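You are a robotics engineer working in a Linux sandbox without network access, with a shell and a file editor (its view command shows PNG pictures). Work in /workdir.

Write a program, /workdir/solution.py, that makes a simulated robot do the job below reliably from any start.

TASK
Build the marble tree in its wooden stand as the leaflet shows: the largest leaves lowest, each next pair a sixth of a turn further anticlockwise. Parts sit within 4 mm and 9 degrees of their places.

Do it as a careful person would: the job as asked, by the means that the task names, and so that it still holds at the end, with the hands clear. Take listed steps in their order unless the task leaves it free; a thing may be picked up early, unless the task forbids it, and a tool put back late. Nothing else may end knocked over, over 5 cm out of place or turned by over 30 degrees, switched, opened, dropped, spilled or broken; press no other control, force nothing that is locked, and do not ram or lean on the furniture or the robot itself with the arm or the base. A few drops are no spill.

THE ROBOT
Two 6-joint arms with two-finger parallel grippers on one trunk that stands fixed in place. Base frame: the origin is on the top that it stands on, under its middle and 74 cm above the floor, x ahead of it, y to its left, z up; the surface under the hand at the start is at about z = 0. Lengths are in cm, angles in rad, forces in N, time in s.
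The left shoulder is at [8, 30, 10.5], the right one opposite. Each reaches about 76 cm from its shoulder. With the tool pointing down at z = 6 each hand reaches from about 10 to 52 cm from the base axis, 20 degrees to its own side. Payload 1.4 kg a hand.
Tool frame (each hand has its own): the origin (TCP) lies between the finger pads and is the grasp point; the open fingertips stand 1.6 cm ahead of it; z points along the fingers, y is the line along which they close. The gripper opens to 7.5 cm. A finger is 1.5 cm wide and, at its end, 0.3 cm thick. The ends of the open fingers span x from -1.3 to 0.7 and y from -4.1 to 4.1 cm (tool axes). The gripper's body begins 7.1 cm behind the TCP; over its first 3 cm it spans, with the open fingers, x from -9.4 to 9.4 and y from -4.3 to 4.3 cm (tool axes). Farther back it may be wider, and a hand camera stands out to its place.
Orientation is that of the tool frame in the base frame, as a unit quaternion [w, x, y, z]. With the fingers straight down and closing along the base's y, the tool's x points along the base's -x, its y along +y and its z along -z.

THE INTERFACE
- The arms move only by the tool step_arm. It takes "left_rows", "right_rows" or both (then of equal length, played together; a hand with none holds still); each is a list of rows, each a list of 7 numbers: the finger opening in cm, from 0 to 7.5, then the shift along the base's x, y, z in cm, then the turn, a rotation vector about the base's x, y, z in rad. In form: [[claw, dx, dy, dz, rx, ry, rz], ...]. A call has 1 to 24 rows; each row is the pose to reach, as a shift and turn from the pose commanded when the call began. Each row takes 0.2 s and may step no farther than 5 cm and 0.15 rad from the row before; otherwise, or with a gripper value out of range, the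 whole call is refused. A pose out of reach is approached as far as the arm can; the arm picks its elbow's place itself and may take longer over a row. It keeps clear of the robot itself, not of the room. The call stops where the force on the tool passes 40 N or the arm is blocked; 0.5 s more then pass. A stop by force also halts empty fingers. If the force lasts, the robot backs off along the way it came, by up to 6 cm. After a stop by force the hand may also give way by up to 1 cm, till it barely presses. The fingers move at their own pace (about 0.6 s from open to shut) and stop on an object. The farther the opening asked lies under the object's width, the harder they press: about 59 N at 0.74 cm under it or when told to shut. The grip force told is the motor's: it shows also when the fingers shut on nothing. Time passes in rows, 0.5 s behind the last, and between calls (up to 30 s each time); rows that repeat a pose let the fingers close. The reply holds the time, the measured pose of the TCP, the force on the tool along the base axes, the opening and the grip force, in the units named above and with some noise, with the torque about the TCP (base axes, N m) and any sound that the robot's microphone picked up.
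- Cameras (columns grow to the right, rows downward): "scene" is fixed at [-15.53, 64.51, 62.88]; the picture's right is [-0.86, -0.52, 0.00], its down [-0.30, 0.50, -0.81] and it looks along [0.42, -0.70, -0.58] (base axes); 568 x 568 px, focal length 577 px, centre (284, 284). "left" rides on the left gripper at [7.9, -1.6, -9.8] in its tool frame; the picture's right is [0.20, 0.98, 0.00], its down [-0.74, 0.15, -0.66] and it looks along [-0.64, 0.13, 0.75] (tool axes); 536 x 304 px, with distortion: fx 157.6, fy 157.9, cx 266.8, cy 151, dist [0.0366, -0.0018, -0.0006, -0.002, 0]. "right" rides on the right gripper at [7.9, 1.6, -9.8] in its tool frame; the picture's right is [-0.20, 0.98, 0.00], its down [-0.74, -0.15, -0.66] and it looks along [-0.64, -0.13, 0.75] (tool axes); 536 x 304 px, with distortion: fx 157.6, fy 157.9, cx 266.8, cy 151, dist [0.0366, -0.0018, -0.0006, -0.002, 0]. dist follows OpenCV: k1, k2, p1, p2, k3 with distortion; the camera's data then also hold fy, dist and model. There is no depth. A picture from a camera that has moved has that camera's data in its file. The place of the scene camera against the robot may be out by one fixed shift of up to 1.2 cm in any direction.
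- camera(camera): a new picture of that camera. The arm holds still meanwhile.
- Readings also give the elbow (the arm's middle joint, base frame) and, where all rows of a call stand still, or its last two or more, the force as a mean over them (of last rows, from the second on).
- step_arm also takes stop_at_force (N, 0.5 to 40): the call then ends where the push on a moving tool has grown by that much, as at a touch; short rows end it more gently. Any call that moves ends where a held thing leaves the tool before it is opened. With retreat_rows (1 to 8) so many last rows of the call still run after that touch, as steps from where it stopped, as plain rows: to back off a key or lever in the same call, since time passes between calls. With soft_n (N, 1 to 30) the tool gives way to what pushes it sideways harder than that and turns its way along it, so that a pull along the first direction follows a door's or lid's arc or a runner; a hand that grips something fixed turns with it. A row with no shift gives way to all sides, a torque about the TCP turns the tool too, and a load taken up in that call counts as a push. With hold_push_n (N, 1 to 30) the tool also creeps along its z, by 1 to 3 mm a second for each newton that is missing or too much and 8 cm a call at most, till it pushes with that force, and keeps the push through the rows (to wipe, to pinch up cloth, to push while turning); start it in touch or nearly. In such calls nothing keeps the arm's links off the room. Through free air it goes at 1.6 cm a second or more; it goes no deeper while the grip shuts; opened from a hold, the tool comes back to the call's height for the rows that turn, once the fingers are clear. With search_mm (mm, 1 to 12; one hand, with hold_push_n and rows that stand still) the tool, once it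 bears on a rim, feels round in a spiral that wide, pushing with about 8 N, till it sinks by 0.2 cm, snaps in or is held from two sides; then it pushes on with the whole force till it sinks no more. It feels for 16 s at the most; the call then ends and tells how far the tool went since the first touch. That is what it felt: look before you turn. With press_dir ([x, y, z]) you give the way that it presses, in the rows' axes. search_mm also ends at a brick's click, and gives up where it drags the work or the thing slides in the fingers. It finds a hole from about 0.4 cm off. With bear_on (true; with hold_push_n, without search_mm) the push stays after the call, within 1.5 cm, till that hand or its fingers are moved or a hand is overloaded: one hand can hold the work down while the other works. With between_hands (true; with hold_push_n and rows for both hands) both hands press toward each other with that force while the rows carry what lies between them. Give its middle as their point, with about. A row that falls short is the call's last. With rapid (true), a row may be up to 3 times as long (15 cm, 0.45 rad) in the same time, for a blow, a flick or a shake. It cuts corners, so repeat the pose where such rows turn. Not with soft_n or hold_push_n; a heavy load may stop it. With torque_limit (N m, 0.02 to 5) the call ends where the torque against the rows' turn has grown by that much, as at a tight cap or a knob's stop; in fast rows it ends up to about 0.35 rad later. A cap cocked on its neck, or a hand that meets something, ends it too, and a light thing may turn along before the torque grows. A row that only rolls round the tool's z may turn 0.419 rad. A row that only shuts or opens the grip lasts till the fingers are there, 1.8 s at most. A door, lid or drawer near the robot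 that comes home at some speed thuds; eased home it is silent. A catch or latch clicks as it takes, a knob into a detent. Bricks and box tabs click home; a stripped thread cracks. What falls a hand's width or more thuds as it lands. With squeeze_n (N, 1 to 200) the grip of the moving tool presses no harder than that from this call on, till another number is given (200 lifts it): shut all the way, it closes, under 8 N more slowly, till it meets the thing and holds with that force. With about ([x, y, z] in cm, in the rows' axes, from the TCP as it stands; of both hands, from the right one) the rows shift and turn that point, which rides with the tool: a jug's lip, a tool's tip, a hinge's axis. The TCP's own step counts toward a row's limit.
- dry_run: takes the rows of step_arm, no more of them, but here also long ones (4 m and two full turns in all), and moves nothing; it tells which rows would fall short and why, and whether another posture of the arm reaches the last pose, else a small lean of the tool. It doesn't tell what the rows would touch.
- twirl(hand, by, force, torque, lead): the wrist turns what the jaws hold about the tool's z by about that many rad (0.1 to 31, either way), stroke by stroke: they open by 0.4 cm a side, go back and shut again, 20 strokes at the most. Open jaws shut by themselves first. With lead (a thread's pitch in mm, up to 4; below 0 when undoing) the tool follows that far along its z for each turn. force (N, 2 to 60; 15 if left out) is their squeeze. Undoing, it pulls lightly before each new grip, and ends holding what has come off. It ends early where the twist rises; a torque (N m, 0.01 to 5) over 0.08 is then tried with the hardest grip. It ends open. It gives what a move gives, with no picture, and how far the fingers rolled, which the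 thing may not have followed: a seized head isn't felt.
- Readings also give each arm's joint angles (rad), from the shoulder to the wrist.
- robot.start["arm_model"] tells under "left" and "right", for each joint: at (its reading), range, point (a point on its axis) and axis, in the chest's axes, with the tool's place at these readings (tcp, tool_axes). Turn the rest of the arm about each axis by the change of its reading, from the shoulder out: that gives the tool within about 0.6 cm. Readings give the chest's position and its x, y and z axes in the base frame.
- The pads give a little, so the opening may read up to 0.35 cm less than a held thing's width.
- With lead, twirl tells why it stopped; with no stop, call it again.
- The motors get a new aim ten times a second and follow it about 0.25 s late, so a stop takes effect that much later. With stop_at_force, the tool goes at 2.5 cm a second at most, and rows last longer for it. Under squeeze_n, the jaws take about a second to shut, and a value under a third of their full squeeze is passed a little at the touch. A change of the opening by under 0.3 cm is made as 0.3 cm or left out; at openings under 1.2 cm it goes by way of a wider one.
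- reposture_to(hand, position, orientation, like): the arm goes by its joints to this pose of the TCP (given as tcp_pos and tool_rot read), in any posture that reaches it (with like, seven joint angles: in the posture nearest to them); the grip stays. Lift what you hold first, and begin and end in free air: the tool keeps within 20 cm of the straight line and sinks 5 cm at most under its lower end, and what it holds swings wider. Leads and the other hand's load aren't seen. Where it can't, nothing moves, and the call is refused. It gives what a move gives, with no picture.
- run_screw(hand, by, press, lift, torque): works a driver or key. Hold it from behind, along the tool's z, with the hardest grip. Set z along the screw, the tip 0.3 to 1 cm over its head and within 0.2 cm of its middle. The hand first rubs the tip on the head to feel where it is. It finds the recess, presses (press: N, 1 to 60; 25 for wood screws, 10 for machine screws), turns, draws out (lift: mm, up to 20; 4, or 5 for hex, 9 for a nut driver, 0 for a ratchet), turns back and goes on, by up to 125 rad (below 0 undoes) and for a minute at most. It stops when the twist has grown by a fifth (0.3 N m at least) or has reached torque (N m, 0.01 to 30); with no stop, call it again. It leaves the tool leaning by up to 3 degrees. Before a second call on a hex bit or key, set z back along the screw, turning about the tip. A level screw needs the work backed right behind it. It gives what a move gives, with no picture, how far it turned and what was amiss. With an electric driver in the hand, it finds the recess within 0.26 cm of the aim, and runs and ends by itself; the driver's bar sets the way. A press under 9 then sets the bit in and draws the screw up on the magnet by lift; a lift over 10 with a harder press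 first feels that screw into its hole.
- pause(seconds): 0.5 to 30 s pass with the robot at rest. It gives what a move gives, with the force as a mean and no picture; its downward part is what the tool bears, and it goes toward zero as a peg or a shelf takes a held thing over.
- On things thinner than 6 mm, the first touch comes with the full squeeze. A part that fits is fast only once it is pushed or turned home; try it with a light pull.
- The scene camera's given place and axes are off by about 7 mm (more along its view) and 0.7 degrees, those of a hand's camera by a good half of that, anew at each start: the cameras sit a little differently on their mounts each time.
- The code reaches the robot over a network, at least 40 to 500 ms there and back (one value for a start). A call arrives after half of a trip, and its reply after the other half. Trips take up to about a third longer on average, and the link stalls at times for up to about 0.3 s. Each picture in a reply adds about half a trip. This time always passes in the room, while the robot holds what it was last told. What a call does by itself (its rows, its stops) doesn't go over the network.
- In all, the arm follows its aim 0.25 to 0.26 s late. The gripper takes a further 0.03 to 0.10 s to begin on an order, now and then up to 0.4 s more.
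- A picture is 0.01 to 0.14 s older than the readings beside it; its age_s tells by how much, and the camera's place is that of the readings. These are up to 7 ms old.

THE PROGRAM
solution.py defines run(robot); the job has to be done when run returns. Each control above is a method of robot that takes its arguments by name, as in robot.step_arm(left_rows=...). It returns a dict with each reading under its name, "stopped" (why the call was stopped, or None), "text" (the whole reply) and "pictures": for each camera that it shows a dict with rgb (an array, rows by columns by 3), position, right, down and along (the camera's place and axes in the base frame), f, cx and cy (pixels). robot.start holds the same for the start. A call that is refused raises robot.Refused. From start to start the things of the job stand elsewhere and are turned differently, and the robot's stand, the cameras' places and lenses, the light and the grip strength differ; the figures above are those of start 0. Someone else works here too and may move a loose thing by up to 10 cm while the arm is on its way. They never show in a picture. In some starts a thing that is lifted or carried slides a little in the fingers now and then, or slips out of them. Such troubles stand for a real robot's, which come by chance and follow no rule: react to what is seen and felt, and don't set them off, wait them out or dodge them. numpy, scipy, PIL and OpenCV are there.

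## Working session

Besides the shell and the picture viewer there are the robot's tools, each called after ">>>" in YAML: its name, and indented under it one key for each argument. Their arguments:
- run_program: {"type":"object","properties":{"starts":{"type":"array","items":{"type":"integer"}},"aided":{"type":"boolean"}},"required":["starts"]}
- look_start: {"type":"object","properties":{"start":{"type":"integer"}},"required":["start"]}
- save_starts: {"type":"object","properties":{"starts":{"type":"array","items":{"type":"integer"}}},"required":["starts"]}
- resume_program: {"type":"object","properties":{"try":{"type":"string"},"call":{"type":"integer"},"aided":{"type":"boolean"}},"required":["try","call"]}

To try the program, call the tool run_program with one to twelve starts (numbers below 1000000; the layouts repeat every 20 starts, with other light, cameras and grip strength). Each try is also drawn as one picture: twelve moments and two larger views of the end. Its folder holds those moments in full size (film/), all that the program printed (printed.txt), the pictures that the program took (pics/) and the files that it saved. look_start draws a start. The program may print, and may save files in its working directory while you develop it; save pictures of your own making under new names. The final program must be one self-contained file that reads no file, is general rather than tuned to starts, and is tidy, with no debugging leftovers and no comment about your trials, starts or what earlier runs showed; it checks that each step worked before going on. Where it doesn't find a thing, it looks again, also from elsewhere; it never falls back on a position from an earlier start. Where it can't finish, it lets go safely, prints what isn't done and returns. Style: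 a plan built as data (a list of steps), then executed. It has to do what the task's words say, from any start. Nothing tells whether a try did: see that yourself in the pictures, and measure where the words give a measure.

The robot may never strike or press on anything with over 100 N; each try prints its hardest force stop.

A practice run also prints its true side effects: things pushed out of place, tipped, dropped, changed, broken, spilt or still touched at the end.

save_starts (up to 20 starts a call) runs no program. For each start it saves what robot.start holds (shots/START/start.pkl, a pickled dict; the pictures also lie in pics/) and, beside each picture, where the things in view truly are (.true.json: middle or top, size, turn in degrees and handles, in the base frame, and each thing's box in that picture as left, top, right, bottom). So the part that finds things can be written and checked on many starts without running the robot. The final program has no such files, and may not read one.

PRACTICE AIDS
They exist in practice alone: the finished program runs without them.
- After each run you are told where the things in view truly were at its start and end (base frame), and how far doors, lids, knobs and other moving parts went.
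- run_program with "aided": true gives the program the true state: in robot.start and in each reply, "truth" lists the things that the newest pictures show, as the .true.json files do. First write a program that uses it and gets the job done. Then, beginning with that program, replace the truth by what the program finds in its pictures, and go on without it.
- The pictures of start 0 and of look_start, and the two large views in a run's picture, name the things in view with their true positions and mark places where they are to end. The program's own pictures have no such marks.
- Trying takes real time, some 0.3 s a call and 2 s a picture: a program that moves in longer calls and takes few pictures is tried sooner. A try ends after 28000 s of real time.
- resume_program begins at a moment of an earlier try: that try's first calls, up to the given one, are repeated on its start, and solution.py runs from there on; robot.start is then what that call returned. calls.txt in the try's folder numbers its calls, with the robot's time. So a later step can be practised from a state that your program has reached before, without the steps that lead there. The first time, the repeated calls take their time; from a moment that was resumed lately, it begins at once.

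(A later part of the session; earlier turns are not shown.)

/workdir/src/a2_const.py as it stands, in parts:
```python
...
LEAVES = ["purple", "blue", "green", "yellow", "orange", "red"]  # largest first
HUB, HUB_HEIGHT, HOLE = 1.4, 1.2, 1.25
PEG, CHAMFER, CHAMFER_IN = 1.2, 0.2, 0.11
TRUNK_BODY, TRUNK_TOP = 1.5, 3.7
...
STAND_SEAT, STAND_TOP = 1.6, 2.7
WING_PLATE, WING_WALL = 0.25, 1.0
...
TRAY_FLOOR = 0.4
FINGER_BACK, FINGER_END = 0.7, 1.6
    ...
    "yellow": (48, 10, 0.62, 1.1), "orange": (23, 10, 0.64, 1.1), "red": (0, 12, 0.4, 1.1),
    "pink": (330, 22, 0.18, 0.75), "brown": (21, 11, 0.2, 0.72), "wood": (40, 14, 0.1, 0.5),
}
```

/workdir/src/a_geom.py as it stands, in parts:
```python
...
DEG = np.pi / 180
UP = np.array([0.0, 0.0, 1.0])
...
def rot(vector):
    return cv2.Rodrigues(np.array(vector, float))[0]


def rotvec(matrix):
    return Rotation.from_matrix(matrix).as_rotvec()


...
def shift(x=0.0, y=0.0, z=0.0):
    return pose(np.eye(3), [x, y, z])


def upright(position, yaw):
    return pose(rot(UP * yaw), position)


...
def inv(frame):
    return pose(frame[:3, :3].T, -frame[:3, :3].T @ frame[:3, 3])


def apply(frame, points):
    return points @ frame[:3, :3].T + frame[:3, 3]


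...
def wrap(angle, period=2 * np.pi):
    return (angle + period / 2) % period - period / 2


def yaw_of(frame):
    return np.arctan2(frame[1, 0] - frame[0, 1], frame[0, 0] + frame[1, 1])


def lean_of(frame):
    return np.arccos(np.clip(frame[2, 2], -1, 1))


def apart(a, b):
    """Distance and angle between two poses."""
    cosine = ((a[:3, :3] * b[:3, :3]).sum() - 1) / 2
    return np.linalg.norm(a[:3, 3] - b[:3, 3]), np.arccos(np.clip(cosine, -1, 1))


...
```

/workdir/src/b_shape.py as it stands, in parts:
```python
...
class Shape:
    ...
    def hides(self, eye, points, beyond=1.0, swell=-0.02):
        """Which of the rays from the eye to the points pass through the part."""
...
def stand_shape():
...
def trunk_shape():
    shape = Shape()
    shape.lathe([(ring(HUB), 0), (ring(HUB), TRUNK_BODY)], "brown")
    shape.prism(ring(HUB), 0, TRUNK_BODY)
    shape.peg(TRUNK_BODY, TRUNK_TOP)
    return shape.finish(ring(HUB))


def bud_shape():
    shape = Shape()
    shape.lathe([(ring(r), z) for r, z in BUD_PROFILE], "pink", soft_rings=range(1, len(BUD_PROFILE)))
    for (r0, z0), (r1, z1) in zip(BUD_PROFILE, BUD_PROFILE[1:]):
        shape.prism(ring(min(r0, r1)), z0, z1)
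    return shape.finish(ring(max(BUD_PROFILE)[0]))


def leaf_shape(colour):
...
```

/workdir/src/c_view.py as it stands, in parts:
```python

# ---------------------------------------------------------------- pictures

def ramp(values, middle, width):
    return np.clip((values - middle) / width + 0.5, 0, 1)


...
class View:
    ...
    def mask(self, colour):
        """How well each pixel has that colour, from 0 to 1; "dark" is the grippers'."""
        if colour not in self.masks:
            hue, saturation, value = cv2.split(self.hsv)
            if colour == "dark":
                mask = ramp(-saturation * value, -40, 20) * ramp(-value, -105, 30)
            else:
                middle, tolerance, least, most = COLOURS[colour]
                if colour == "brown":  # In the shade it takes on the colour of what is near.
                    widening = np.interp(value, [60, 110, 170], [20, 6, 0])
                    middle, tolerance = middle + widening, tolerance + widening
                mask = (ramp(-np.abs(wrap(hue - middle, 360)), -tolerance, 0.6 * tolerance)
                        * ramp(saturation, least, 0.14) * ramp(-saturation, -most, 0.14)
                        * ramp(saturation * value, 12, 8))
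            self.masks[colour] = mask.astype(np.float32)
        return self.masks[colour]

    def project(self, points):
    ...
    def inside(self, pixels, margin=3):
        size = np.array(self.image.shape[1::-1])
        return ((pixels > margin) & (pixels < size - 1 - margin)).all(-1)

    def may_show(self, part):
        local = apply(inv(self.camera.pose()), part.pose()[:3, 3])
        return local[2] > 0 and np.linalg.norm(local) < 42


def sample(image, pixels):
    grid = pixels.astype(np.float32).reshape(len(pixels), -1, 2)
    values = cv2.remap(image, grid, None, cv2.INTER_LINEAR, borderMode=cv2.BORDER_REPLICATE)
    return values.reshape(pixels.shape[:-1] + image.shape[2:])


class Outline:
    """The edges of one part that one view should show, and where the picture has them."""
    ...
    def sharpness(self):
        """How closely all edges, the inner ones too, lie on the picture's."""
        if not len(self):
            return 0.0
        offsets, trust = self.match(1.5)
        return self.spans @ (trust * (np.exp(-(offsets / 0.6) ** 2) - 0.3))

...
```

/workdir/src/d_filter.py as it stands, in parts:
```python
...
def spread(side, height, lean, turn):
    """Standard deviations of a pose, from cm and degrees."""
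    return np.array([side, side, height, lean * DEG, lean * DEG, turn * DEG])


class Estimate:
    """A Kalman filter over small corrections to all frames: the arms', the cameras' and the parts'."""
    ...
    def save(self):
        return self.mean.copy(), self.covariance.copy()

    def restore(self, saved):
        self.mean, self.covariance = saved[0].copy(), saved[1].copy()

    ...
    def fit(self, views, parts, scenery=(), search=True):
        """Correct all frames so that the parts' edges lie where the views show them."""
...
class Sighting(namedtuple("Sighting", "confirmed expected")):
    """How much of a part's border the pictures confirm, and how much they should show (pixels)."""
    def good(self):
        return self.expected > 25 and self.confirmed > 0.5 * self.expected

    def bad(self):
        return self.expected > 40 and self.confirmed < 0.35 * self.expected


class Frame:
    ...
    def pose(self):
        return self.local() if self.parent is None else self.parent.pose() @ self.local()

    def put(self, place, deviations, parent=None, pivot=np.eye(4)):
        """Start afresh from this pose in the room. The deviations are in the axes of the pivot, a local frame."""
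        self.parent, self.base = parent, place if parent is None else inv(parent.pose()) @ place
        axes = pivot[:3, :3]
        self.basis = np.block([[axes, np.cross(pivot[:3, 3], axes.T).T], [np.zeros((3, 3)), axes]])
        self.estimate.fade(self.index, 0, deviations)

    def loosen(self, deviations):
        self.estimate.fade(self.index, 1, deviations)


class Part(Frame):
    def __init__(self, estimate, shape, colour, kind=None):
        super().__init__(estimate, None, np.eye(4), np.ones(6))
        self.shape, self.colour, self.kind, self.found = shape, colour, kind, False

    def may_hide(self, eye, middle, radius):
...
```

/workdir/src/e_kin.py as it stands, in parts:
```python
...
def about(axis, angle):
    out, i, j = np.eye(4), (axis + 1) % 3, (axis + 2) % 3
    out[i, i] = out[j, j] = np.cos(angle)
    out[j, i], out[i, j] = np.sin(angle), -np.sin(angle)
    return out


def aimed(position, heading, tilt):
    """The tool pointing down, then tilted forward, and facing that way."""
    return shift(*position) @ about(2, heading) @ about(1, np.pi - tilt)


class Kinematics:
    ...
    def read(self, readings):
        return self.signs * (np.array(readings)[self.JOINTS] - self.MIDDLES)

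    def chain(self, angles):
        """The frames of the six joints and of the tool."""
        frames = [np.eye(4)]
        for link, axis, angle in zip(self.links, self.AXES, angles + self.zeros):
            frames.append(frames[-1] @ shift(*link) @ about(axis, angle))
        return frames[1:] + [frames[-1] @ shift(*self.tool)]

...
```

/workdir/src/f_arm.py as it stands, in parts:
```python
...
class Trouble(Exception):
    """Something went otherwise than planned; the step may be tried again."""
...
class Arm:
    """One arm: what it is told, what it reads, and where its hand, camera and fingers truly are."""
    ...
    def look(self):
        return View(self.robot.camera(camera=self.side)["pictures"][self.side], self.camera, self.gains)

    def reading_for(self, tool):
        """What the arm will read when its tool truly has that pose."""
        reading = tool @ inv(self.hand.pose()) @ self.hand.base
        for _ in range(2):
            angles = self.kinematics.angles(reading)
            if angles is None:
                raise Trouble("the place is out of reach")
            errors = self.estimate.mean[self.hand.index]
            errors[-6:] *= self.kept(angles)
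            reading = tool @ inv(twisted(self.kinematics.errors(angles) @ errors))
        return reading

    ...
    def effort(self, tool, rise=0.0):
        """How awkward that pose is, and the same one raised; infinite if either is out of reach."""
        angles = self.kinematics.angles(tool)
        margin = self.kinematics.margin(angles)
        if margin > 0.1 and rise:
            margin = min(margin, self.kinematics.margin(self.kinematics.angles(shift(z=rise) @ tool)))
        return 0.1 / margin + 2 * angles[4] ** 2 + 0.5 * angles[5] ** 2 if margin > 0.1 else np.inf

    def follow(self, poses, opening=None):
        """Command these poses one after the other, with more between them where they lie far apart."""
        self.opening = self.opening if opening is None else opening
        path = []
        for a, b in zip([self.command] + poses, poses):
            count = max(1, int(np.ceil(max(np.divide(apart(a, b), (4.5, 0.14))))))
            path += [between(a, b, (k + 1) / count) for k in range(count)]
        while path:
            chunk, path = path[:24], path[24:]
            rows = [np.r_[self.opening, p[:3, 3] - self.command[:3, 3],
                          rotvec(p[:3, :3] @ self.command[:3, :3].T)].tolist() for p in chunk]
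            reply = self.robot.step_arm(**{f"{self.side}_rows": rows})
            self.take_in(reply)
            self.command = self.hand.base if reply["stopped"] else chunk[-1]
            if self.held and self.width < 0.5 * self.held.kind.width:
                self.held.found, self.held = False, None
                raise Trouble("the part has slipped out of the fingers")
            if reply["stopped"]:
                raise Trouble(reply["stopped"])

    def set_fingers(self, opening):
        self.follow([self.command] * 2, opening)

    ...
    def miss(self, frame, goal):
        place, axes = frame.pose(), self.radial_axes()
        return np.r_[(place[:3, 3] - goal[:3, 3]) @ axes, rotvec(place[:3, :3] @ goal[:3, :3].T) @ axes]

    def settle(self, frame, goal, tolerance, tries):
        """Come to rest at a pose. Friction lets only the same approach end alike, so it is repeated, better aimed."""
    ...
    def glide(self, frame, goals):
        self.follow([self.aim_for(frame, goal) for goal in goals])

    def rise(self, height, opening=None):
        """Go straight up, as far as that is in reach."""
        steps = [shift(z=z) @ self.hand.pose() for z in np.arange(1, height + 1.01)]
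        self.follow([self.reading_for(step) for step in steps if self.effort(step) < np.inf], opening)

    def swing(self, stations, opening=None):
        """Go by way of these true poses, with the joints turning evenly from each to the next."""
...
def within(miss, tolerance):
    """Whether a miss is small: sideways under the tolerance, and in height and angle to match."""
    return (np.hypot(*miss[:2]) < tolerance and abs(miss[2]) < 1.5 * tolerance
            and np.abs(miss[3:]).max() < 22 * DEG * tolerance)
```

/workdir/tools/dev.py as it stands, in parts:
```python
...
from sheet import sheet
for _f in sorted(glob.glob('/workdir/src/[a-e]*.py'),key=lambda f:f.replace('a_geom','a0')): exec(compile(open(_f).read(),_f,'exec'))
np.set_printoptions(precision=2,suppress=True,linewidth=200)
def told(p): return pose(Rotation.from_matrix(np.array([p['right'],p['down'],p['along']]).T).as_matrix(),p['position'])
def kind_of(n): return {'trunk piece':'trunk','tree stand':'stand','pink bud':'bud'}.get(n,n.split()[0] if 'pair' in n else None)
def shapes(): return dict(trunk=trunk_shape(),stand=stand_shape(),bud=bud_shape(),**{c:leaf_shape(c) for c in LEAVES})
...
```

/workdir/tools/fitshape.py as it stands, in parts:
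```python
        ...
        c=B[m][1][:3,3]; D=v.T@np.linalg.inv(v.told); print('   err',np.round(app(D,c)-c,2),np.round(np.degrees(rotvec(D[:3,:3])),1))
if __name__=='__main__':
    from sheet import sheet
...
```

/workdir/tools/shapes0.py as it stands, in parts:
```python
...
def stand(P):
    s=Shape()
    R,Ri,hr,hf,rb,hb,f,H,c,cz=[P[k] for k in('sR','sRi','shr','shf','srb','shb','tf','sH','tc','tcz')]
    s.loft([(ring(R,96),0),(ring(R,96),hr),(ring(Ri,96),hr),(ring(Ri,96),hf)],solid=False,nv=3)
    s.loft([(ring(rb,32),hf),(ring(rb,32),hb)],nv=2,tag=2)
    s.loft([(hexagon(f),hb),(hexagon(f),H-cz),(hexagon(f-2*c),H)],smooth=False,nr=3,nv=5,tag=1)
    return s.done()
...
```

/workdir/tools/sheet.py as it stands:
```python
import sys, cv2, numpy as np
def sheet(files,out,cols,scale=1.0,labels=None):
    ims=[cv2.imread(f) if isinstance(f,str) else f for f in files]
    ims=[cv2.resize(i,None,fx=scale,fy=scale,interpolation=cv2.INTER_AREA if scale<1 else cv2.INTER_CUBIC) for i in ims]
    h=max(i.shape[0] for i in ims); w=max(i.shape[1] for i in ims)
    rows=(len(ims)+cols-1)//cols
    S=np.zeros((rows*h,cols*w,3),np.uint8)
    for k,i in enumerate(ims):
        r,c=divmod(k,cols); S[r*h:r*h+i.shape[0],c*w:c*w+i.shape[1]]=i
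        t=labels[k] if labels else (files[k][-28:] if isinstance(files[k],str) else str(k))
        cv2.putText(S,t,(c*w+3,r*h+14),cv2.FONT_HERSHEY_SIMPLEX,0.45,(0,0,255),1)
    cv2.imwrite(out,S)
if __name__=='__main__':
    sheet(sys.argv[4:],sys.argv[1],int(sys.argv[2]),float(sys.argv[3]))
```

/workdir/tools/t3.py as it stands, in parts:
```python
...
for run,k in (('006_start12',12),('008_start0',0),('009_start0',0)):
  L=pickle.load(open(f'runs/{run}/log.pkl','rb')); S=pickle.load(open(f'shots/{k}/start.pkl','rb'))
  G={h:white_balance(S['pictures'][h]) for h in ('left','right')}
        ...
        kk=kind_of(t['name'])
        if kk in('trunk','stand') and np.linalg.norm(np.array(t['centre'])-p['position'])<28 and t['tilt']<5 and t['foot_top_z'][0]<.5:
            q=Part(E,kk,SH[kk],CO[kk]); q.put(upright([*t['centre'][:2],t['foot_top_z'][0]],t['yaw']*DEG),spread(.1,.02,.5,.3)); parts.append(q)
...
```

```bash
cd /workdir && python3 - <<'E'
s=open('src/d_filter.py').read()
s=s.replace('''    def loosen(self, deviations):''','''    def turn(self, angle):
        self.base = self.base @ upright(np.zeros(3), angle)
        self.basis = np.kron(np.eye(2), rot(-UP * angle)) @ self.basis

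    def loosen(self, deviations):''')
s=s.replace('''        self.shape, self.colour, self.kind, self.found = shape, colour, kind, False
''','''        self.shape, self.colour, self.kind = shape, colour, kind
        self.found = self.in_the_way = False  # A part that is missed still counts as an obstacle where it was.
''')
open('src/d_filter.py','w').write(s)
s=open('src/f_arm.py').read()
s=s.replace("self.held.found, self.held = False, None","self.held.found, self.held.in_the_way, self.held = False, False, None")
open('src/f_arm.py','w').write(s)
s=open('src/c_view.py').read()
s=s.replace('''        local = apply(inv(self.camera.pose()), part.pose()[:3, 3])
''','''        if part.colour == "dark":
            return part.parent is self.camera.parent
        local = apply(inv(self.camera.pose()), part.pose()[:3, 3])
''')
s=s.replace('''            else:
                middle, tolerance''','''            elif colour == "white":
                mask = ramp(-saturation, -0.2, 0.1) * ramp(value, 95, 30)
            else:
                middle, tolerance''')
open('src/c_view.py','w').write(s)
s=open('src/a2_const.py').read()
s=s.replace('''"wood": (40, 14, 0.1, 0.5),
''','''"wood": (40, 14, 0.1, 0.44),
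    "table": (34, 12, 0.3, 0.72),
''')
open('src/a2_const.py','w').write(s)
E
cat > src/g_bench.py <<'E'


# ---------------------------------------------------------------- finding the parts and keeping track of them

# A kind of part. It looks the same after a turn by its symmetry; the fingers take it at that width,
# with that opening, with their tips at that level over its foot, and from these headings.
Kind = namedtuple("Kind", "name shape colour symmetry width opening level headings")
ALL_ROUND = np.arange(0, 360, 15) * DEG
STAND = Kind("stand", stand_shape(), "wood", 60 * DEG, None, None, None, None)
TRUNK = Kind("trunk piece", trunk_shape(), "brown", 60 * DEG, PEG, 3.0, 1.95, np.arange(30, 360, 60) * DEG)
BUD = Kind("bud", bud_shape(), "pink", 20 * DEG, 3.3, 5.0, 1.1, ALL_ROUND)
LEAF = {colour: Kind(f"{colour} leaf pair", leaf_shape(colour), colour, 180 * DEG, 2 * HUB, 3.8, 0.42, ALL_ROUND)
        for colour in LEAVES}
KIT = [STAND, *LEAF.values(), BUD] + [TRUNK] * len(LEAVES)

CELL = 0.25
GRID = np.stack(np.meshgrid(np.arange(6, 48, CELL), np.arange(-60, 60, CELL), indexing="ij"), -1)
HEX_TURNS = np.arange(-30, 30, 2) * DEG


def chart(view, colour, height):
    """A colour's mask laid onto a level, as if seen from above."""
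    points = np.dstack([GRID, np.full(GRID.shape[:2], height)])
    pixels, sight = view.project(points), view.camera.pose()[:3, 3] - points
    usable = view.inside(pixels) & (np.linalg.norm(sight, axis=2) < min(48, sight[0, 0, 2] / 0.35))
    return sample(view.mask(colour), pixels) * usable


def stamp(shape, yaw, swell=0.0):
    """A part's footprint in the chart's cells."""
    middle = int((shape.reach + 3) / CELL)
    canvas = np.ones((2 * middle + 1,) * 2, np.uint8)
    corners = shape.footprint @ rot(UP * yaw)[:2, :2].T / CELL + middle
    cv2.fillPoly(canvas, [corners[:, ::-1].round().astype(np.int32)], 0)
    return (cv2.distanceTransform(canvas, cv2.DIST_L2, 3) * CELL <= swell).astype(np.float32)


def cover(cells, stamped):
    return cv2.filter2D(cells, -1, stamped / stamped.sum(), borderType=cv2.BORDER_CONSTANT)


def likely_places(view, kind, count):
    """Where a view has a patch of that part's colour and size."""
    cells = chart(view, kind.colour, 2.0 if kind is STAND else 1.1)
    if cells.sum() * CELL ** 2 < 2:
        return
    yaws = np.arange(0, 180, 10) * DEG if kind.colour in LEAVES else [0.0]
    scores = np.array([cover(cells, stamp(kind.shape, yaw))
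                       - cover(cells, stamp(kind.shape, yaw, 2.0) - stamp(kind.shape, yaw, 0.8)) for yaw in yaws])
    on_table = cover(chart(view, "table", 0), stamp(kind.shape, 0, 2.0) - stamp(kind.shape, 0, 0.8)) > 0.5
    for _ in range(count):
        turn, i, j = np.unravel_index(scores.argmax(), scores.shape)
        if scores[turn, i, j] < 0.25:
            return
        yield upright([*GRID[i, j], 0 if on_table[i, j] or kind is STAND else TRAY_FLOOR], yaws[turn])
        scores[:, np.linalg.norm(GRID - GRID[i, j], axis=2) < 2.5] = 0


class Bench:
    """The arms, the parts, and the tree as far as it is built."""

    def __init__(self, robot):
        self.estimate = Estimate()
        self.arms = [Arm(robot, side, self.estimate) for side in ("left", "right")]
        self.parts = [Part(self.estimate, kind.shape, kind.colour, kind) for kind in KIT]
        self.stand = self.parts[0]
        self.tree = [self.stand]

    def other(self, arm):
        return self.arms[1 - self.arms.index(arm)]

    def scenery(self):
        return [part for part in self.parts if part.found] + [finger for arm in self.arms for finger in arm.fingers]

    def loose(self):
        return [part for part in self.parts if part not in self.tree + [arm.held for arm in self.arms]]

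    def missing(self):
        return [part for part in [self.stand] + self.loose() if not part.found]

    def observe(self, *arms):
        """Look with these hands' cameras and bring all places up to date; tells how well each part showed."""
        self.views = views = [arm.look() for arm in arms]
        saved, parts = self.estimate.save(), self.scenery()
        sightings = self.estimate.fit(views, parts)
        astray = [part for part in parts if sightings[part].bad()]
        if astray:
            self.estimate.restore(saved)
            sightings.update(self.estimate.fit(views, [part for part in parts if part not in astray], parts))
        for part in astray:
            if part in self.loose():
                part.found = False
        for view in views:
            sightings.update(self.search(view))
        return sightings

    def search(self, view):
        """Look for the missing parts in a view."""
        sightings = {}
        for kind in {part.kind.name: part.kind for part in self.missing()}.values():
            for place in likely_places(view, kind, 10 if kind is TRUNK else 2):
                wanted = [part for part in self.missing() if part.kind is kind]
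                taken = any(apart(place, part.pose())[0] < 2.4 for part in self.parts if part.found)
                if wanted and not taken:
                    part = min(wanted, key=lambda part: apart(place, part.pose())[0])
                    sightings[part] = self.try_place(view, part, place)
        return sightings

    def try_place(self, view, part, place):
        """Take a part to be near that place if the view bears it out."""
        saved, base, basis = self.estimate.save(), part.base, part.basis
        part.put(place, spread(0.8, 0.03, 0.2, 1) if part is self.stand else spread(0.7, 0.06, 0.7, 8))
        sighting = self.estimate.fit([view], [part], self.scenery())[part]
        if sighting.good():
            part.found = part.in_the_way = True
        else:
            self.estimate.restore(saved)
            part.base, part.basis = base, basis
        return sighting

    def hex_scores(self, part):
        """How well the latest views show a part's peg, for each of the HEX_TURNS about the upright."""
        scores, yaw = [], yaw_of(part.pose())
        for turn in HEX_TURNS:
            part.turn(turn - yaw)
            scores.append(sum(Outline(view, part, self.scenery()).sharpness() for view in self.views))
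            part.turn(yaw - turn)
        return np.array(scores)

    def turn_hex(self, part, scores):
        """Give a part the turn that scores best."""
        smooth = sum(weight * np.roll(scores, k) for k, weight in enumerate((1, 2, 3, 2, 1), -2))
        part.turn(wrap(HEX_TURNS[smooth.argmax()] - yaw_of(part.pose()), 60 * DEG))
        part.loosen(spread(0.01, 0, 0, 1.5))
E
cat > src/h_plan.py <<'E'


# ---------------------------------------------------------------- planning grips and ways

MAST = np.array([(3, 0, z, 7) for z in range(0, 50, 6)], float)
LEAFLET_FOOT, LEAFLET_NORMAL = np.array([42.0, 0, 0]), np.array([-0.81, 0, 0.59])
TILTS = np.array([25, 33, 16, 40]) * DEG
OVER_PICK, OVER_PEG = 6.0, 3.0  # How high a way ends over a grip, and a carried part over a peg.

Move = namedtuple("Move", "cost arm part grip goal")


def grip_pose(kind, heading, tilt):
    """The tool's pose in a part's axes."""
    return about(2, heading) @ aimed((-0.45, 0, kind.level), 0, tilt) @ shift(-FINGER_BACK, 0, -FINGER_END)


class Room:
    """What an arm has to keep clear of."""

    def __init__(self, bench, arm, alone=False, target=None):
        self.arm, clouds = arm, [np.full((1, 3), -99.0)]
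        for part in bench.parts:
            if part.in_the_way and part is not arm.held:
                points = part.shape.points
                clouds.append(apply(part.pose(), points[points[:, 2] > WING_PLATE] if part is target else points[::2]))
        self.points, other = cKDTree(np.vstack(clouds)), bench.other(arm)
        self.balls = MAST if alone else np.vstack([MAST, *other.balls(other.true_angles(), other.width)])

    def gap(self, angles, opening, load=None):
        """The least distance of the arm, and of balls that ride with its tool, from everything."""
        gripper, links = self.arm.balls(angles, opening)
        own = np.vstack([links[:8], links[0] - [0, 0, 6, -1]])
        itself = (cdist(gripper[:, :3], own[:, :3]) - gripper[:, 3:] - own[:, 3]).min() + 2
        if load is not None:
            tool = self.arm.kinematics.chain(angles)[-1]
            gripper = np.vstack([gripper, np.c_[apply(tool, load), np.zeros(len(load))]])
        balls = np.vstack([gripper, links])
        centres = balls[:, :3]
        distances = [self.points.query(centres, distance_upper_bound=10)[0], centres[:, 2],
                     (cdist(centres, self.balls[:, :3]) - self.balls[:, 3]).min(1),
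                     np.maximum((centres - LEAFLET_FOOT) @ LEAFLET_NORMAL, centres[:, 1])]
        return min(itself, (np.min(distances, 0) - balls[:, 3]).min())

    def gap_at(self, tool, opening):
        angles = self.arm.kinematics.angles(tool)
        return -1.0 if angles is None else self.gap(angles, opening)

    def route(self, goal, opening):
        """Stations of a free way to a pose; the last one is that pose."""
        arm, kinematics = self.arm, self.arm.kinematics
        first, last = arm.true_angles(), kinematics.angles(goal)
        if last is None:
            raise Trouble("the place is out of reach")
        load = apply(arm.held.local(), arm.held.shape.points[::5]) if arm.held else None
        ends = [(kinematics.chain(angles)[-1], self.gap(angles, opening, load)) for angles in (first, last)]
        random = np.random.default_rng(0)
        shares = np.clip(random.uniform(-0.3, 1.3, (400, 1)), 0, 1)
        vias = first + shares * (last - first) + random.normal(size=(400, 6)) * [0.25, 0.3, 0.3, 0.3, 0.05, 0.05]
        vias = [via for via in vias if kinematics.margin(via) > 0.15]

        def length(*stations):
            return np.linalg.norm(np.diff(stations, axis=0) * [3, 3, 2.5, 2, 1.5, 0.7], axis=1).sum()

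        def free(a, b, margin):
            steps = kinematics.steps(a, b, 1.5, 0.1)
            for angles in random.permutation(steps):
                tool = kinematics.chain(angles)[-1]
                needed = min(margin, *(gap - 0.2 + 0.2 * apart(tool, end)[0] for end, gap in ends))
                if self.gap(angles, opening, load) < needed:
                    return False
            return True

        vias.sort(key=lambda via: length(first, via, last))
        for margin in (3.5, 2.2):
            if free(first, last, margin):
                return [goal]
            outward, inward = [], []
            for via in vias[:120 if margin > 3 else None]:
                reached, leads_on = free(first, via, margin), free(via, last, margin)
                if reached and leads_on:
                    return [kinematics.chain(via)[-1], goal]
                outward += [via] * reached
                inward += [via] * leads_on
            for pair in sorted(product(outward, inward), key=lambda pair: length(first, *pair, last))[:80]:
                if free(*pair, margin):
                    return [kinematics.chain(via)[-1] for via in pair] + [goal]
        raise Trouble("there is no free way")


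def best_move(bench, arms, part, place, goals, rise):
    """The handiest arm and grip to take a part from a place to one of the goals; None if there is none."""
    kind, moves = part.kind, []
    for arm, (rank, tilt), heading in product(arms, enumerate(TILTS), kind.headings):
        grip = grip_pose(kind, heading, tilt)
        cost = arm.effort(place @ grip, OVER_PICK)
        if cost < np.inf:
            cost = 0.5 * cost + 0.3 * rank + 0.4 * (kind.colour in LEAVES) * np.cos(heading) ** 2
            moves += [Move(cost + arm.effort(goal @ grip, rise), arm, part, grip, goal) for goal in goals]
    rooms, best = {arm: Room(bench, arm, alone=True, target=part) for arm in arms}, None
    for move in sorted((move for move in moves if move.cost < np.inf), key=lambda move: move.cost):
        if best and best.cost <= move.cost:
            break
        room, ends = rooms[move.arm], (place @ move.grip, move.goal @ move.grip)
        low = min(room.gap_at(tool, kind.opening) for tool in ends)
        high = min(room.gap_at(shift(z=2.5) @ tool, kind.opening) for tool in ends)
        cost = move.cost + 3 * max(0, 1.5 - high)
        if low > 0.2 and high > 0.2 and (best is None or cost < best.cost):
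            best = move._replace(cost=cost)
    return best


def viewpoints(room, target, bearings, distances, elevations, opening):
    """Poses from which an arm's camera sees a point well, the best first. Bearings come with their costs."""
    arm, options = room.arm, []
    mount = arm.camera.local()
    probes = target + 1.6 * np.vstack([np.eye(3), -np.eye(3)])
    fingers = [(finger.shape, shift(y=-sign * opening / 2)) for finger, sign in zip(arm.fingers, (1, -1))]
    for elevation, tilt, turn in product(elevations, (20, 35, 50, 65), (-50, -35, -18, 0, 18, 35, 50)):
        sight = np.array([np.cos(elevation * DEG), 0, -np.sin(elevation * DEG)])
        level = aimed(np.zeros(3), turn * DEG, tilt * DEG)
        x, y, z = sight @ (level @ mount)[:3, :3]
        if abs(x) > 1.2 * z or not -0.7 * z < y < 0.4 * z:
            continue
        for (bearing, cost), distance in product(bearings, distances):
            tool = upright(target, bearing) @ shift(*(-distance * sight - apply(level, mount[:3, 3]))) @ level
            cost += distance / 6 + elevation / 40 + 0.25 * arm.effort(tool, 1)
            if cost < np.inf:
                options.append((cost, tool))
    for _, tool in sorted(options, key=lambda option: option[0]):
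        local = apply(inv(tool), probes)
        if (not any(shape.hides(apply(back, mount[:3, 3]), apply(back, local), swell=0.3).any() for shape, back in fingers)
                and room.gap_at(tool, opening) > 2.6):
            yield tool
E
python3 - <<'E'
s=open('/workdir/src/f_arm.py').read()
s=s.replace('''    def reading_for(self, tool):''','''    def true_angles(self):
        angles = self.kinematics.angles(self.hand.pose())
        return self.angles if angles is None else angles

    def reading_for(self, tool):''')
open('/workdir/src/f_arm.py','w').write(s)
s=open('/workdir/tools/dev.py').read()
s=s.replace("src/[a-e]*.py","src/[a-z]*.py")
open('/workdir/tools/dev.py','w').write(s)
E
cat > tools/p1.py <<'E'
from dev import *
class Fake:
    def __init__(s,k): s.start=pickle.load(open(f'shots/{k}/start.pkl','rb'))
def truth(k):
    T={}
    for c in ('scene','left','right'):
        for t in json.load(open(f'shots/{k}/pics/000_{c}.true.json'))['things']:
            if kind_of(t['name']): T[(t['name'],tuple(t['centre']))]=t
    return list(T.values())
def setup(k):
    B=Bench(Fake(k))
    for t in truth(k):
        kd=kind_of(t['name']); K={'trunk':TRUNK,'stand':STAND,'bud':BUD}.get(kd) or LEAF[kd]
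        p=[p for p in B.parts if p.kind is K and not p.found][0]
        p.put(upright([*t['centre'][:2],t['foot_top_z'][0]],t['yaw']*DEG),spread(.1,.1,1,1)); p.found=p.in_the_way=True
    return B
if __name__=='__main__':
  for k in range(20):
    t0=time.time(); B=setup(k); row=f'{k} {B.stand.pose()[:2,3]} '
    if not B.stand.found: print(k,'no stand'); continue
    for i in range(13):
        K=BUD if i==12 else TRUNK if i%2==0 else LEAF[LEAVES[i//2]]
        z=1.6+2.7*(i//2)+1.5*(i%2); depth=2.2 if i%2 else 1
        goals=[B.stand.pose()@upright([0,0,z],(i//2)*60*DEG+a) for a in np.arange(0,2*np.pi-.01,K.symmetry)]
        ps=[p for p in B.loose() if p.kind is K]
        ms=[m for m in (best_move(B,B.arms,p,p.pose(),goals,depth+OVER_PEG) for p in ps if p.found) if m]
        if ms:
            m=min(ms,key=lambda m:m.cost); p=m.part; g=m.goal; row+=f' {m.arm.side[0]}{m.cost:.1f}/{np.arccos(-m.grip[2,2])/DEG:.0f}'
        else:
            p=ps[0]; g=goals[0]; row+=' ---'if p.found else ' ???'
        p.put(g,spread(.1,.1,1,1)); p.found=p.in_the_way=True; B.tree.append(p)
    print(row,round(time.time()-t0,1))
E
python3 tools/p1.py
```

```text
0 [28.9 -9.1]  r0.9/25 r0.5/25 r0.9/25 l1.0/25 r1.0/25 l0.3/25 r1.1/25 r0.7/33 r1.6/25 r1.3/25 r1.8/25 l0.8/33 r1.0/25 0.7
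1 [27.6 -9.1]  r0.7/25 r0.5/25 r0.8/25 l1.0/25 r0.8/25 l0.3/25 r0.9/25 r0.6/25 r0.9/25 r1.3/25 r1.1/25 l0.8/33 r1.0/25 0.6
2 [28.  -7.6]  r0.7/25 l0.5/25 r0.8/25 l1.0/25 r0.9/25 l0.3/25 r0.9/25 l0.6/25 r1.0/25 r1.3/25 r1.3/25 l0.7/33 r1.0/25 0.6
3 [29.4 -8.3]  r0.9/25 r0.5/25 r0.9/25 l0.9/25 r0.9/25 l0.3/25 r1.0/25 r0.7/25 r1.0/25 r1.3/25 r1.7/25 l0.8/33 r1.0/25 0.6
4 [28.8 -7.7]  r0.8/25 l0.7/25 r0.8/25 l1.1/25 r0.9/25 l1.3/25 r0.9/25 l0.9/25 r1.2/25 r0.8/25 r1.4/25 l1.9/33 r1.0/25 0.6
5 [ 24.6 -13.8]  r0.9/25 r0.5/25 r1.1/25 l1.3/25 r1.1/25 l0.4/25 r1.4/25 r0.5/25 r1.9/25 r1.3/25 --- r1.6/33 r1.1/33 0.8
6 [32.3 -9. ]  r0.8/25 l0.5/25 r0.8/25 l1.2/25 r0.9/25 l0.3/25 r0.9/25 r0.6/25 r1.4/25 r1.3/25 r1.6/25 l1.3/33 r1.0/33 0.6
7 [32.2 -6.8]  r0.8/25 l0.4/25 r0.8/25 l1.2/25 r0.9/25 l0.3/25 r0.9/25 l0.6/25 r1.3/25 r1.7/25 r1.5/25 l0.8/33 r1.0/33 0.6
8 [ 34.1 -10.7]  r0.9/25 l0.6/25 r0.9/25 l1.1/25 r1.0/25 l0.6/33 r1.1/25 r0.7/25 r1.2/25 r1.1/25 r1.6/25 l1.4/40 r1.0/33 0.6
9 [30.  -3.4]  r0.9/25 l0.6/25 r0.9/25 l0.8/25 r1.0/25 l0.3/25 r1.1/25 l0.7/25 r1.3/25 l1.4/25 r1.5/25 l0.7/33 r1.0/33 0.6
10 [21.5 -8.4]  r1.0/25 l0.7/25 r1.0/25 l2.0/25 r1.1/25 l1.3/25 r1.5/25 l0.8/25 r1.7/25 l0.7/25 r2.0/25 l2.3/33 r1.1/33 0.8
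11 [28.7 -7.2]  r0.8/25 r0.5/25 r0.8/25 l1.0/25 r1.0/25 l0.3/25 r1.2/25 r0.6/25 r1.3/25 r1.2/25 r1.5/25 l0.7/33 r1.0/25 0.6
12 [32.  -9.6]  r0.7/25 l0.6/25 r0.7/25 l0.9/25 r0.8/25 l1.5/25 r0.8/25 l1.1/33 r0.9/25 l0.8/33 r1.1/25 l2.8/40 r1.0/33 0.6
13 [28.6 -8.6]  r0.7/25 l0.5/25 r0.7/25 l1.1/25 r0.8/25 l1.2/25 r0.9/25 l0.8/25 r1.4/25 l0.8/33 r1.5/25 l2.2/33 r1.0/25 0.6
14 [30.1 -8.3]  r0.7/25 l0.6/25 r0.8/25 l3.8/16 r0.8/25 l1.4/25 r0.9/25 l0.9/25 r1.2/25 r0.7/25 r1.4/25 l2.0/33 r1.0/25 0.6
15 [33.8 -7.8]  r0.7/25 l0.7/25 r0.8/25 l1.5/25 r0.9/25 l1.3/25 r1.1/25 l1.2/25 r1.2/25 r0.8/25 r1.4/25 l2.4/33 r1.0/33 0.6
16 [23.2  2. ]  r0.8/25 l0.7/25 l0.8/25 l1.0/25 r0.8/25 l0.3/25 r0.9/25 l0.8/25 r1.0/25 l1.1/25 r1.4/25 l0.6/25 r1.0/33 0.6
17 [ 22.  -13.6]  r0.8/25 l0.5/25 r0.8/25 l1.3/25 r0.8/25 l0.3/25 r1.0/25 r0.7/25 r1.6/25 r1.6/25 ??? l1.0/33 r1.1/33 0.5
18 [29.2  3.1]  r0.8/25 l0.5/25 r0.8/25 l0.9/25 r0.8/25 l0.3/25 r0.9/25 l0.5/25 r1.0/25 l1.5/25 r1.4/25 l0.6/25 r1.0/33 0.6
19 [ 29.5 -20.5]  r0.9/25 r0.5/25 r0.9/25 r1.1/25 r1.0/25 r1.1/33 r1.1/25 r0.5/25 r1.2/25 r1.2/25 r1.5/25 r1.2/33 r1.1/33 0.6
```

```bash
cd /workdir
cat > src/i_build.py <<'E'


# ---------------------------------------------------------------- building

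# Where a hand looks over the table from: (side, bearing toward the middle, distance, height, tilt).
LOOKOUTS = [("left", 25, 21, 18, 10), ("right", 12, 21, 18, 10), ("right", 48, 25, 18, 12),
            ("left", 55, 25, 18, 12), ("left", 22, 31, 19, 16), ("right", 10, 31, 19, 16),
            ("left", -10, 21, 18, 10), ("right", -25, 21, 18, 10), ("left", 30, 15, 14, 2), ("right", 20, 15, 14, 2),
            ("left", 55, 35, 20, 22), ("right", 55, 35, 20, 22)]
REST = (-15, 20, 18, 12)
NARROW = 1.5  # The opening of a hand that only looks.
IN_HAND = np.array([0.2, 0.03, 0.2, 0.4 * DEG, 3 * DEG, 2 * DEG])
SEATED = spread(0.025, 0.015, 0.25, 1.0)

Step = namedtuple("Step", "action kind turn", defaults=(None, 0.0))


class Builder:
    def __init__(self, robot):
        self.bench = Bench(robot)
        self.resting, self.part = set(), None

    # Getting about

    def lookout(self, arm, bearing, distance, height, tilt):
        base = arm.kinematics.base
        heading = -np.sign(base[1]) * bearing * DEG
        return aimed(base + rot(UP * heading) @ [distance, 0, height], heading, tilt * DEG)

    def travel(self, arm, goal, opening=None):
        self.resting.discard(arm)
        widest = max(arm.width, opening or 0)
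        arm.swing(Room(self.bench, arm).route(goal, widest), opening)

    def rest(self, arm):
        if arm not in self.resting:
            self.travel(arm, self.lookout(arm, *REST))
            self.resting.add(arm)

    def look_from(self, arm, target, bearings, distances, elevations):
        """Take a hand to the best viewpoint that it can get to."""
        for tool in islice(viewpoints(Room(self.bench, arm), target, bearings, distances, elevations, NARROW), 4):
            try:
                return self.travel(arm, tool, NARROW)
            except Trouble as trouble:
                print(f"Trying another viewpoint: {trouble}.")
        raise Trouble("there is no viewpoint")

    # Finding

    def survey(self, kinds):
        """Look from one place after another until no part of these kinds is missing."""
        arms = {arm.side: arm for arm in self.bench.arms}
        for side, *place in LOOKOUTS:
            if not any(part.kind in kinds for part in self.bench.missing()):
                return
            self.rest(self.bench.other(arms[side]))
            self.travel(arms[side], self.lookout(arms[side], *place), WIDE_OPEN)
            self.bench.observe(arms[side])

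    def find_parts(self, step):
        for arm in self.bench.arms:
            arm.rise(3)
        self.survey(KIT)
        if not self.bench.stand.found:
            raise Trouble("the stand was not found")

    def study_stand(self, step):
        """Measure the turn of the stand's peg from near by, and choose the way the lowest leaves point."""
        bench, stand, scores = self.bench, self.bench.stand, 0
        self.survey([STAND])
        arm = min(bench.arms, key=lambda arm: np.linalg.norm(arm.kinematics.base - stand.pose()[:3, 3]))
        self.rest(bench.other(arm))
        for aside, distances in ((0, (14, 16)), (-20, (9.5, 11, 13)), (20, (9.5, 11, 13))):
            peg = apply(stand.pose(), STAND_TOP * UP)
            ahead = np.arctan2(*(peg - arm.kinematics.base)[1::-1]) + aside * DEG
            self.look_from(arm, peg, [(ahead + k * DEG, abs(k) / 30) for k in range(-30, 31, 10)], distances, (45, 55))
            if not bench.observe(arm)[stand].good():
                stand.found = False
                raise Trouble("the stand is not where it was seen")
            scores = scores + bench.hex_scores(stand)
        bench.turn_hex(stand, scores)
        yaw = yaw_of(stand.pose())
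        wanted = 90 * DEG if abs(wrap(yaw - 90 * DEG, 60 * DEG)) < 18 * DEG else 0
        stand.turn(wanted - yaw + wrap(yaw - wanted, 60 * DEG))

    # The tree

    def host(self):
        """The part whose peg takes the next one."""
        return [part for part in self.bench.tree if part.colour not in LEAVES][-1]

    def seat_levels(self):
        """How high over the host's foot the next part sits, and how much of the peg stands over that."""
        top = self.bench.tree[-1]
        if top is self.bench.stand:
            return STAND_SEAT, STAND_TOP - STAND_SEAT
        height = TRUNK_BODY + HUB_HEIGHT * (top.colour in LEAVES)
        return height, TRUNK_TOP - height

    def seat(self, turn):
        """The next part's pose for a turn against the stand; the peg's play takes up a little of what it is off."""
        host = self.host().pose()
        wanted = yaw_of(self.bench.stand.pose()) + turn - yaw_of(host)
        off = wrap(wanted, 60 * DEG) if self.part.kind is not BUD else 0
        return host @ upright(self.seat_levels()[0] * UP, wanted - off + np.clip(off, -1.5 * DEG, 1.5 * DEG))

    def choose(self, step, parts, arms):
        """The best move for one of these parts; those near a shoulder go first, being hard to lift high."""
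        moves = []
        for self.part in parts:
            goals = [self.seat(step.turn + turn) for turn in np.arange(0, 359 * DEG, step.kind.symmetry)]
            moves.append(best_move(self.bench, arms, self.part, self.part.pose(), goals,
                                   self.seat_levels()[1] + OVER_PEG))
        if not any(moves):
            raise Trouble(f"no hand can take the {step.kind.name} to the tree")
        move = min(filter(None, moves),
                   key=lambda move: move.cost + 0.15 * np.linalg.norm(move.arm.kinematics.base - move.part.pose()[:3, 3]))
        self.part = move.part
        return move

    # Taking a part

    def check_loose(self, arm, part):
        """Look at a part that is about to be taken."""
        if not self.bench.observe(arm).get(part, Sighting(0, 0)).good() and not part.found:
            raise Trouble(f"the {part.kind.name} is not where it was seen")
        if part.kind is TRUNK:
            self.bench.turn_hex(part, self.bench.hex_scores(part))
            self.bench.estimate.fit(self.bench.views, [part], self.bench.scenery(), search=False)

    def pick(self, step):
        bench, kind = self.bench, step.kind
        if not any(part.found for part in bench.loose() if part.kind is kind):
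            self.survey([kind])
        parts = [part for part in bench.loose() if part.found and part.kind is kind]
        if not parts:
            raise Trouble(f"the {kind.name} was not found")
        move = self.choose(step, parts, bench.arms)
        arm, part = move.arm, move.part
        self.rest(bench.other(arm))
        self.travel(arm, shift(z=OVER_PICK) @ part.pose() @ move.grip, kind.opening)
        self.check_loose(arm, part)
        move = self.choose(step, [part], [arm])
        over = shift(z=OVER_PICK) @ part.pose() @ move.grip
        if np.max(np.divide(apart(arm.hand.pose(), over), (1.5, 0.2))) > 1:
            self.travel(arm, over)
        arm.settle(arm.hand, shift(z=1.3) @ part.pose() @ move.grip, 0.3, 1)
        before = part.pose()
        self.check_loose(arm, part)
        if apart(before, part.pose())[0] > 1:
            raise Trouble(f"the {kind.name} has been moved")
        part.turn(yaw_of(before) - yaw_of(part.pose()) + wrap(yaw_of(part.pose()) - yaw_of(before), kind.symmetry))
        self.grasp(arm, part, move.grip)
        return move

    def grasp(self, arm, part, grip):
        kind, tool = part.kind, part.pose() @ grip
        arm.settle(arm.hand, shift(z=1.3) @ tool, 0.13, 4)
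        arm.glide(arm.hand, [shift(z=z) @ tool for z in (0.9, 0.5, 0.25, 0)])
        high = arm.miss(arm.hand, tool)[2]
        if 0.12 < high < 0.6:
            arm.glide(arm.hand, [shift(z=-high) @ tool])
        arm.set_fingers(0)
        if not -0.35 < arm.width - kind.width < 0.06:
            width = arm.width
            arm.set_fingers(kind.opening)
            arm.rise(OVER_PICK)
            part.loosen(spread(0.5, 0.03, 1, 10))
            raise Trouble(f"the fingers shut to {width:.2f} cm on the {kind.name}")
        # The fingers centre the part, stand it square between them, and line up a peg's flats.
        pivot = about(2, np.arctan2(-grip[0, 1], grip[1, 1])) @ shift(z=kind.level + 0.5)
        meant = arm.hand.pose() @ inv(grip) @ pivot
        off = inv(meant) @ part.pose() @ pivot
        turn = rotvec(off[:3, :3]) * [0, 1, kind is not TRUNK]
        part.put(meant @ pose(rot(turn), off[:3, 3] * [1, 0, 1]) @ inv(pivot),
                 IN_HAND * [1, 1, 1, 1, 1, 0.5 if kind is TRUNK else 1], arm.hand, pivot)
        arm.held = part
        arm.rise(OVER_PICK - 1)

    # Putting it on

    def watch(self, arm):
        """Bring the other hand's camera to where it sees the peg from the side of this hand."""
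        heading = np.arctan2(-arm.hand.pose()[0, 1], arm.hand.pose()[1, 1])
        bearings = [(heading + angle, 4 * (1 - abs(np.sin(angle)))) for angle in ALL_ROUND if abs(np.sin(angle)) > 0.6]
        peg = apply(self.seat(0), self.seat_levels()[1] * UP)
        self.look_from(self.bench.other(arm), peg, bearings, (15, 17, 19, 22, 25), (10, 20, 30))

    def look_at_held(self, arm):
        part = arm.held
        sightings = self.bench.observe(*self.bench.arms)
        if not sightings[part].good():
            raise Trouble(f"the {part.kind.name} does not show in the fingers")
        if not any(sightings[built].good() for built in self.bench.tree[-2:]):
            raise Trouble("the tree does not show where it was")

    def line_up(self, arm, turn):
        """Hold the part just over the peg, truly in line with it."""
        part, peg = arm.held, self.seat_levels()[1]
        arm.settle(part, shift(z=peg + 1.0) @ self.seat(turn), 0.3, 1)
        part.loosen(IN_HAND * [1, 0.3, 1, 0.5, 1, 0.1 if part.kind is TRUNK else 1])
        self.look_at_held(arm)
        for _ in range(4):
            arm.settle(part, shift(z=peg + 0.35) @ self.seat(turn), 0.06, 5)
            self.look_at_held(arm)
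            if within(arm.miss(part, shift(z=peg + 0.35) @ self.seat(turn)), 0.08):
                return

    def lower(self, arm, turn):
        """Slide the part down the peg, with a little twisting where it catches; tells whether it went home."""
        part, seat, peg = arm.held, self.seat(turn), self.seat_levels()[1]

        def go(heights, twists=(0,)):
            arm.glide(part, [shift(z=z) @ seat @ about(2, twist * DEG) for z, twist in product(heights, twists)])
            return arm.miss(part, seat)[2]

        height = go(peg - np.array([0, 0.3, 0.6, 0.9, 1.1]))
        for twist in (3, 6):
            if height > peg - 0.6:
                height = go([peg - 1.15], [twist, twist, -twist, -twist, 0])
        if height > peg - 0.6:
            return False
        height = go(np.arange(-0.1, max(height - 0.3, 0), 0.4)[::-1])
        if height > 0.1:
            height = go([-0.5], [0, 3, -3, 0])
        return height < 0.2

    def put_on(self, arm, turn):
        bench, part, peg = self.bench, arm.held, self.seat_levels()[1]
        self.travel(arm, shift(z=peg + OVER_PEG) @ self.seat(turn) @ inv(part.local()))
        self.watch(arm)
        for _ in range(6):
            self.line_up(arm, turn)
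            home = self.lower(arm, turn)
            bench.stand.loosen(spread(0.1, 0, 0, 0.7))
            self.host().loosen(spread(0.02, 0, 0.2, 0.7))
            if home:
                break
            arm.rise(peg + OVER_PEG - arm.miss(part, self.seat(turn))[2])
        else:
            raise Trouble(f"the {part.kind.name} does not go onto the peg")
        place = part.pose()
        arm.held = None
        part.put(place, spread(0.15, 0.15, 1.5, 1.0), self.host())
        arm.set_fingers(part.kind.opening + 0.3)
        arm.rise(peg + OVER_PEG)
        self.check_seated(part, turn)

    def check_seated(self, part, turn):
        sighting = self.bench.observe(*self.bench.arms).get(part, Sighting(0, 0))
        seat = self.seat(turn)
        off = inv(seat) @ part.pose()
        twist = 0 if part.kind is BUD else wrap(yaw_of(part.pose()) - yaw_of(self.bench.stand.pose()) - turn)
        if not sighting.good() or np.abs(off[:3, 3]).max() > 0.25 or lean_of(off) > 6 * DEG or abs(twist) > 7.5 * DEG:
            part.put(part.pose(), spread(0.2, 0.2, 2, 3))
            raise Trouble(f"the {part.kind.name} does not sit right")
        part.put(seat @ about(2, yaw_of(off)), SEATED, self.host())
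        self.bench.tree.append(part)

    def add(self, step):
        holders = [arm for arm in self.bench.arms if arm.held]
        if not holders:
            move = self.pick(step)
            holders = [move.arm]
            off = yaw_of(move.goal) - yaw_of(self.bench.stand.pose()) - step.turn
            self.turn = step.turn + off - wrap(off, step.kind.symmetry)
        self.put_on(holders[0], self.turn)

    def clear_hands(self, step):
        for arm in self.bench.arms:
            self.rest(arm)

    def perform(self, step):
        for _ in range(4):
            try:
                step.action(self, step)
                return True
            except Trouble as trouble:
                print(f"Trouble: {trouble}.")
        return False


PLAN = [Step(Builder.find_parts), Step(Builder.study_stand)]
for storey, leaf_colour in enumerate(LEAVES):
    PLAN += [Step(Builder.add, TRUNK), Step(Builder.add, LEAF[leaf_colour], storey * 60 * DEG)]
PLAN += [Step(Builder.add, BUD), Step(Builder.clear_hands)]


def run(robot):
    builder = Builder(robot)
    for step in PLAN:
        if not builder.perform(step):
            print("Not done:", step)
            return
E
cat > tools/hooks.py <<'E'


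# ======== development hooks (never in the final file)
import pickle, time, traceback
np.set_printoptions(precision=2, suppress=True, linewidth=200)
_D = dict(truth={}, snaps=[], reply=None, t0=time.time(), pics=[], limit=None, b=None, n=0)
def _kind(n): return {'tree stand': 'stand', 'pink bud': 'bud'}.get(n, n)
class _Robot:
    def __init__(s, r): s.r, s.start = r, r.start; s.Refused = r.Refused
    def step_arm(s, **k):
        _D['n'] += 1; _D['reply'] = r = s.r.step_arm(**k)
        if r['stopped']: print('   STOP', _D['n'], r['text'][:400])
        return r
    def camera(s, camera):
        _D['n'] += 1; r = s.r.camera(camera=camera); _D['pics'].append((camera, r['pictures'][camera], r.get('truth') or [])); return r
def _frames(b): return [f for a in b.arms for f in (a.hand, a.camera, *a.fingers)] + b.parts
def _snap(b):
    F = _frames(b)
    return dict(est=b.estimate.save(), frames=[(None if f.parent is None else F.index(f.parent), f.base.copy(), f.basis.copy(), getattr(f, 'found', 0), getattr(f, 'in_the_way', 0)) for f in F],
                tree=[b.parts.index(p) for p in b.tree], arms=[(a.angles, a.width, a.held and b.parts.index(a.held), a.gains) for a in b.arms])
def _true(p, truth):
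    T = [t for t in truth if _kind(t['name']) == p.kind.name]
    if not T: return None
    h = p.shape.points[:, 2].max() / 2; c = apply(p.pose(), h * UP)
    t = min(T, key=lambda t: np.linalg.norm(c - t['centre']))
    if p.kind is TRUNK and np.linalg.norm(c - t['centre']) > 2.5: return None
    return np.r_[c - t['centre'], wrap(yaw_of(p.pose()) - t['yaw'] * DEG, p.kind.symmetry) / DEG * (p.kind is not BUD), lean_of(p.pose()) / DEG, t['tilt']]
_observe = Bench.observe
def _obs(self, *arms):
    snap = _snap(self); _D['pics'] = []; t = time.process_time()
    s = _observe(self, *arms); truth = [t for _, _, T in _D['pics'] for t in T]
    snap.update(pics=_D['pics'], n=_D['n']); _D['snaps'].append(snap); _D['last'] = truth
    out = f"  look#{len(_D['snaps'])-1} call{_D['n']} {''.join(a.side[0] for a in arms)} "
    out += ' '.join(f"{p.kind.name[:3]}{'' if p.found else '?'}{v.confirmed/v.expected:.2f}" for p, v in s.items() if p.kind and v.expected > 25)
    p = _D['b'].part
    if p is not None and p.found and len(arms) == 2:
        e1, e0 = _true(p, truth), _true(_D['b'].host(), truth)
        if e1 is not None and e0 is not None: out += f"\n      REL {e1[:4]-e0[:4]} lean {e1[4:]} host {e0[3:]}"
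    elif p is not None and p.found: out += f"\n      ABS {_true(p, truth)}"
    else: out += '\n      ' + ' '.join(f"{q.kind.name[:3]}{e[:4]}" for q in self.parts if q.found for e in [_true(q, truth)] if e is not None)
    print(out); return s
Bench.observe = _obs
_miss = Arm.miss
def _m(self, frame, goal):
    m = _miss(self, frame, goal); who = traceback.extract_stack(limit=2)[0].name; r = _D['reply']
    print(f"    {who} call{_D['n']} miss {m[:3]} {m[3:]/DEG} lead {self.lead[:3]} F {r[self.side+'_force']} w {self.width}"); return m
Arm.miss = _m
_choose = Builder.choose
def _c(self, *a):
    m = _choose(self, *a); print(f"  move {m.arm.side} cost {m.cost:.2f} at {m.part.pose()[:3,3]} tilt {np.arccos(-m.grip[2,2])/DEG:.0f} heading {np.arctan2(-m.grip[0,1], m.grip[1,1])/DEG:.0f}"); return m
Builder.choose = _c
_perform = Builder.perform
def _p(self, step):
    _D['b'] = self; print(f"== {step.action.__name__} {step.kind and step.kind.name} call{_D['n']} t={(_D['reply'] or {}).get('time')} real={time.time()-_D['t0']:.0f}")
    return _perform(self, step)
Builder.perform = _p
_run = run
def run(robot):
    global PLAN
    PLAN = PLAN[:_D['limit']]
    try: _run(_Robot(robot))
    except Exception: traceback.print_exc(file=__import__('sys').stdout)
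    finally: pickle.dump(_D['snaps'], open('snaps.pkl', 'wb'))
E
cat > mk.sh <<'E'
#!/bin/bash
# mk.sh [dev [limit]]
cd /workdir; cat src/a_geom.py src/a2_const.py src/[b-z]_*.py > solution.py
if [ "$1" = dev ]; then cat tools/hooks.py >> solution.py; [ -n "$2" ] && echo "_D['limit']=$2" >> solution.py; fi
python3 -m py_compile solution.py; rm -rf __pycache__
E
chmod +x mk.sh; ./mk.sh dev 4; wc solution.py; python3 tools/p1.py | head -2
```

```text
 1423  8215 69442 solution.py
0 [28.9 -9.1]  r0.9/25 r0.5/25 r0.9/25 l1.0/25 r1.0/25 l0.3/25 r1.1/25 r0.7/33 r1.6/25 r1.3/25 r1.8/25 l0.8/33 r1.0/25 0.7
1 [27.6 -9.1]  r0.7/25 r0.5/25 r0.8/25 l1.0/25 r0.8/25 l0.3/25 r0.9/25 r0.6/25 r0.9/25 r1.3/25 r1.1/25 l0.8/33 r1.0/25 0.5
```

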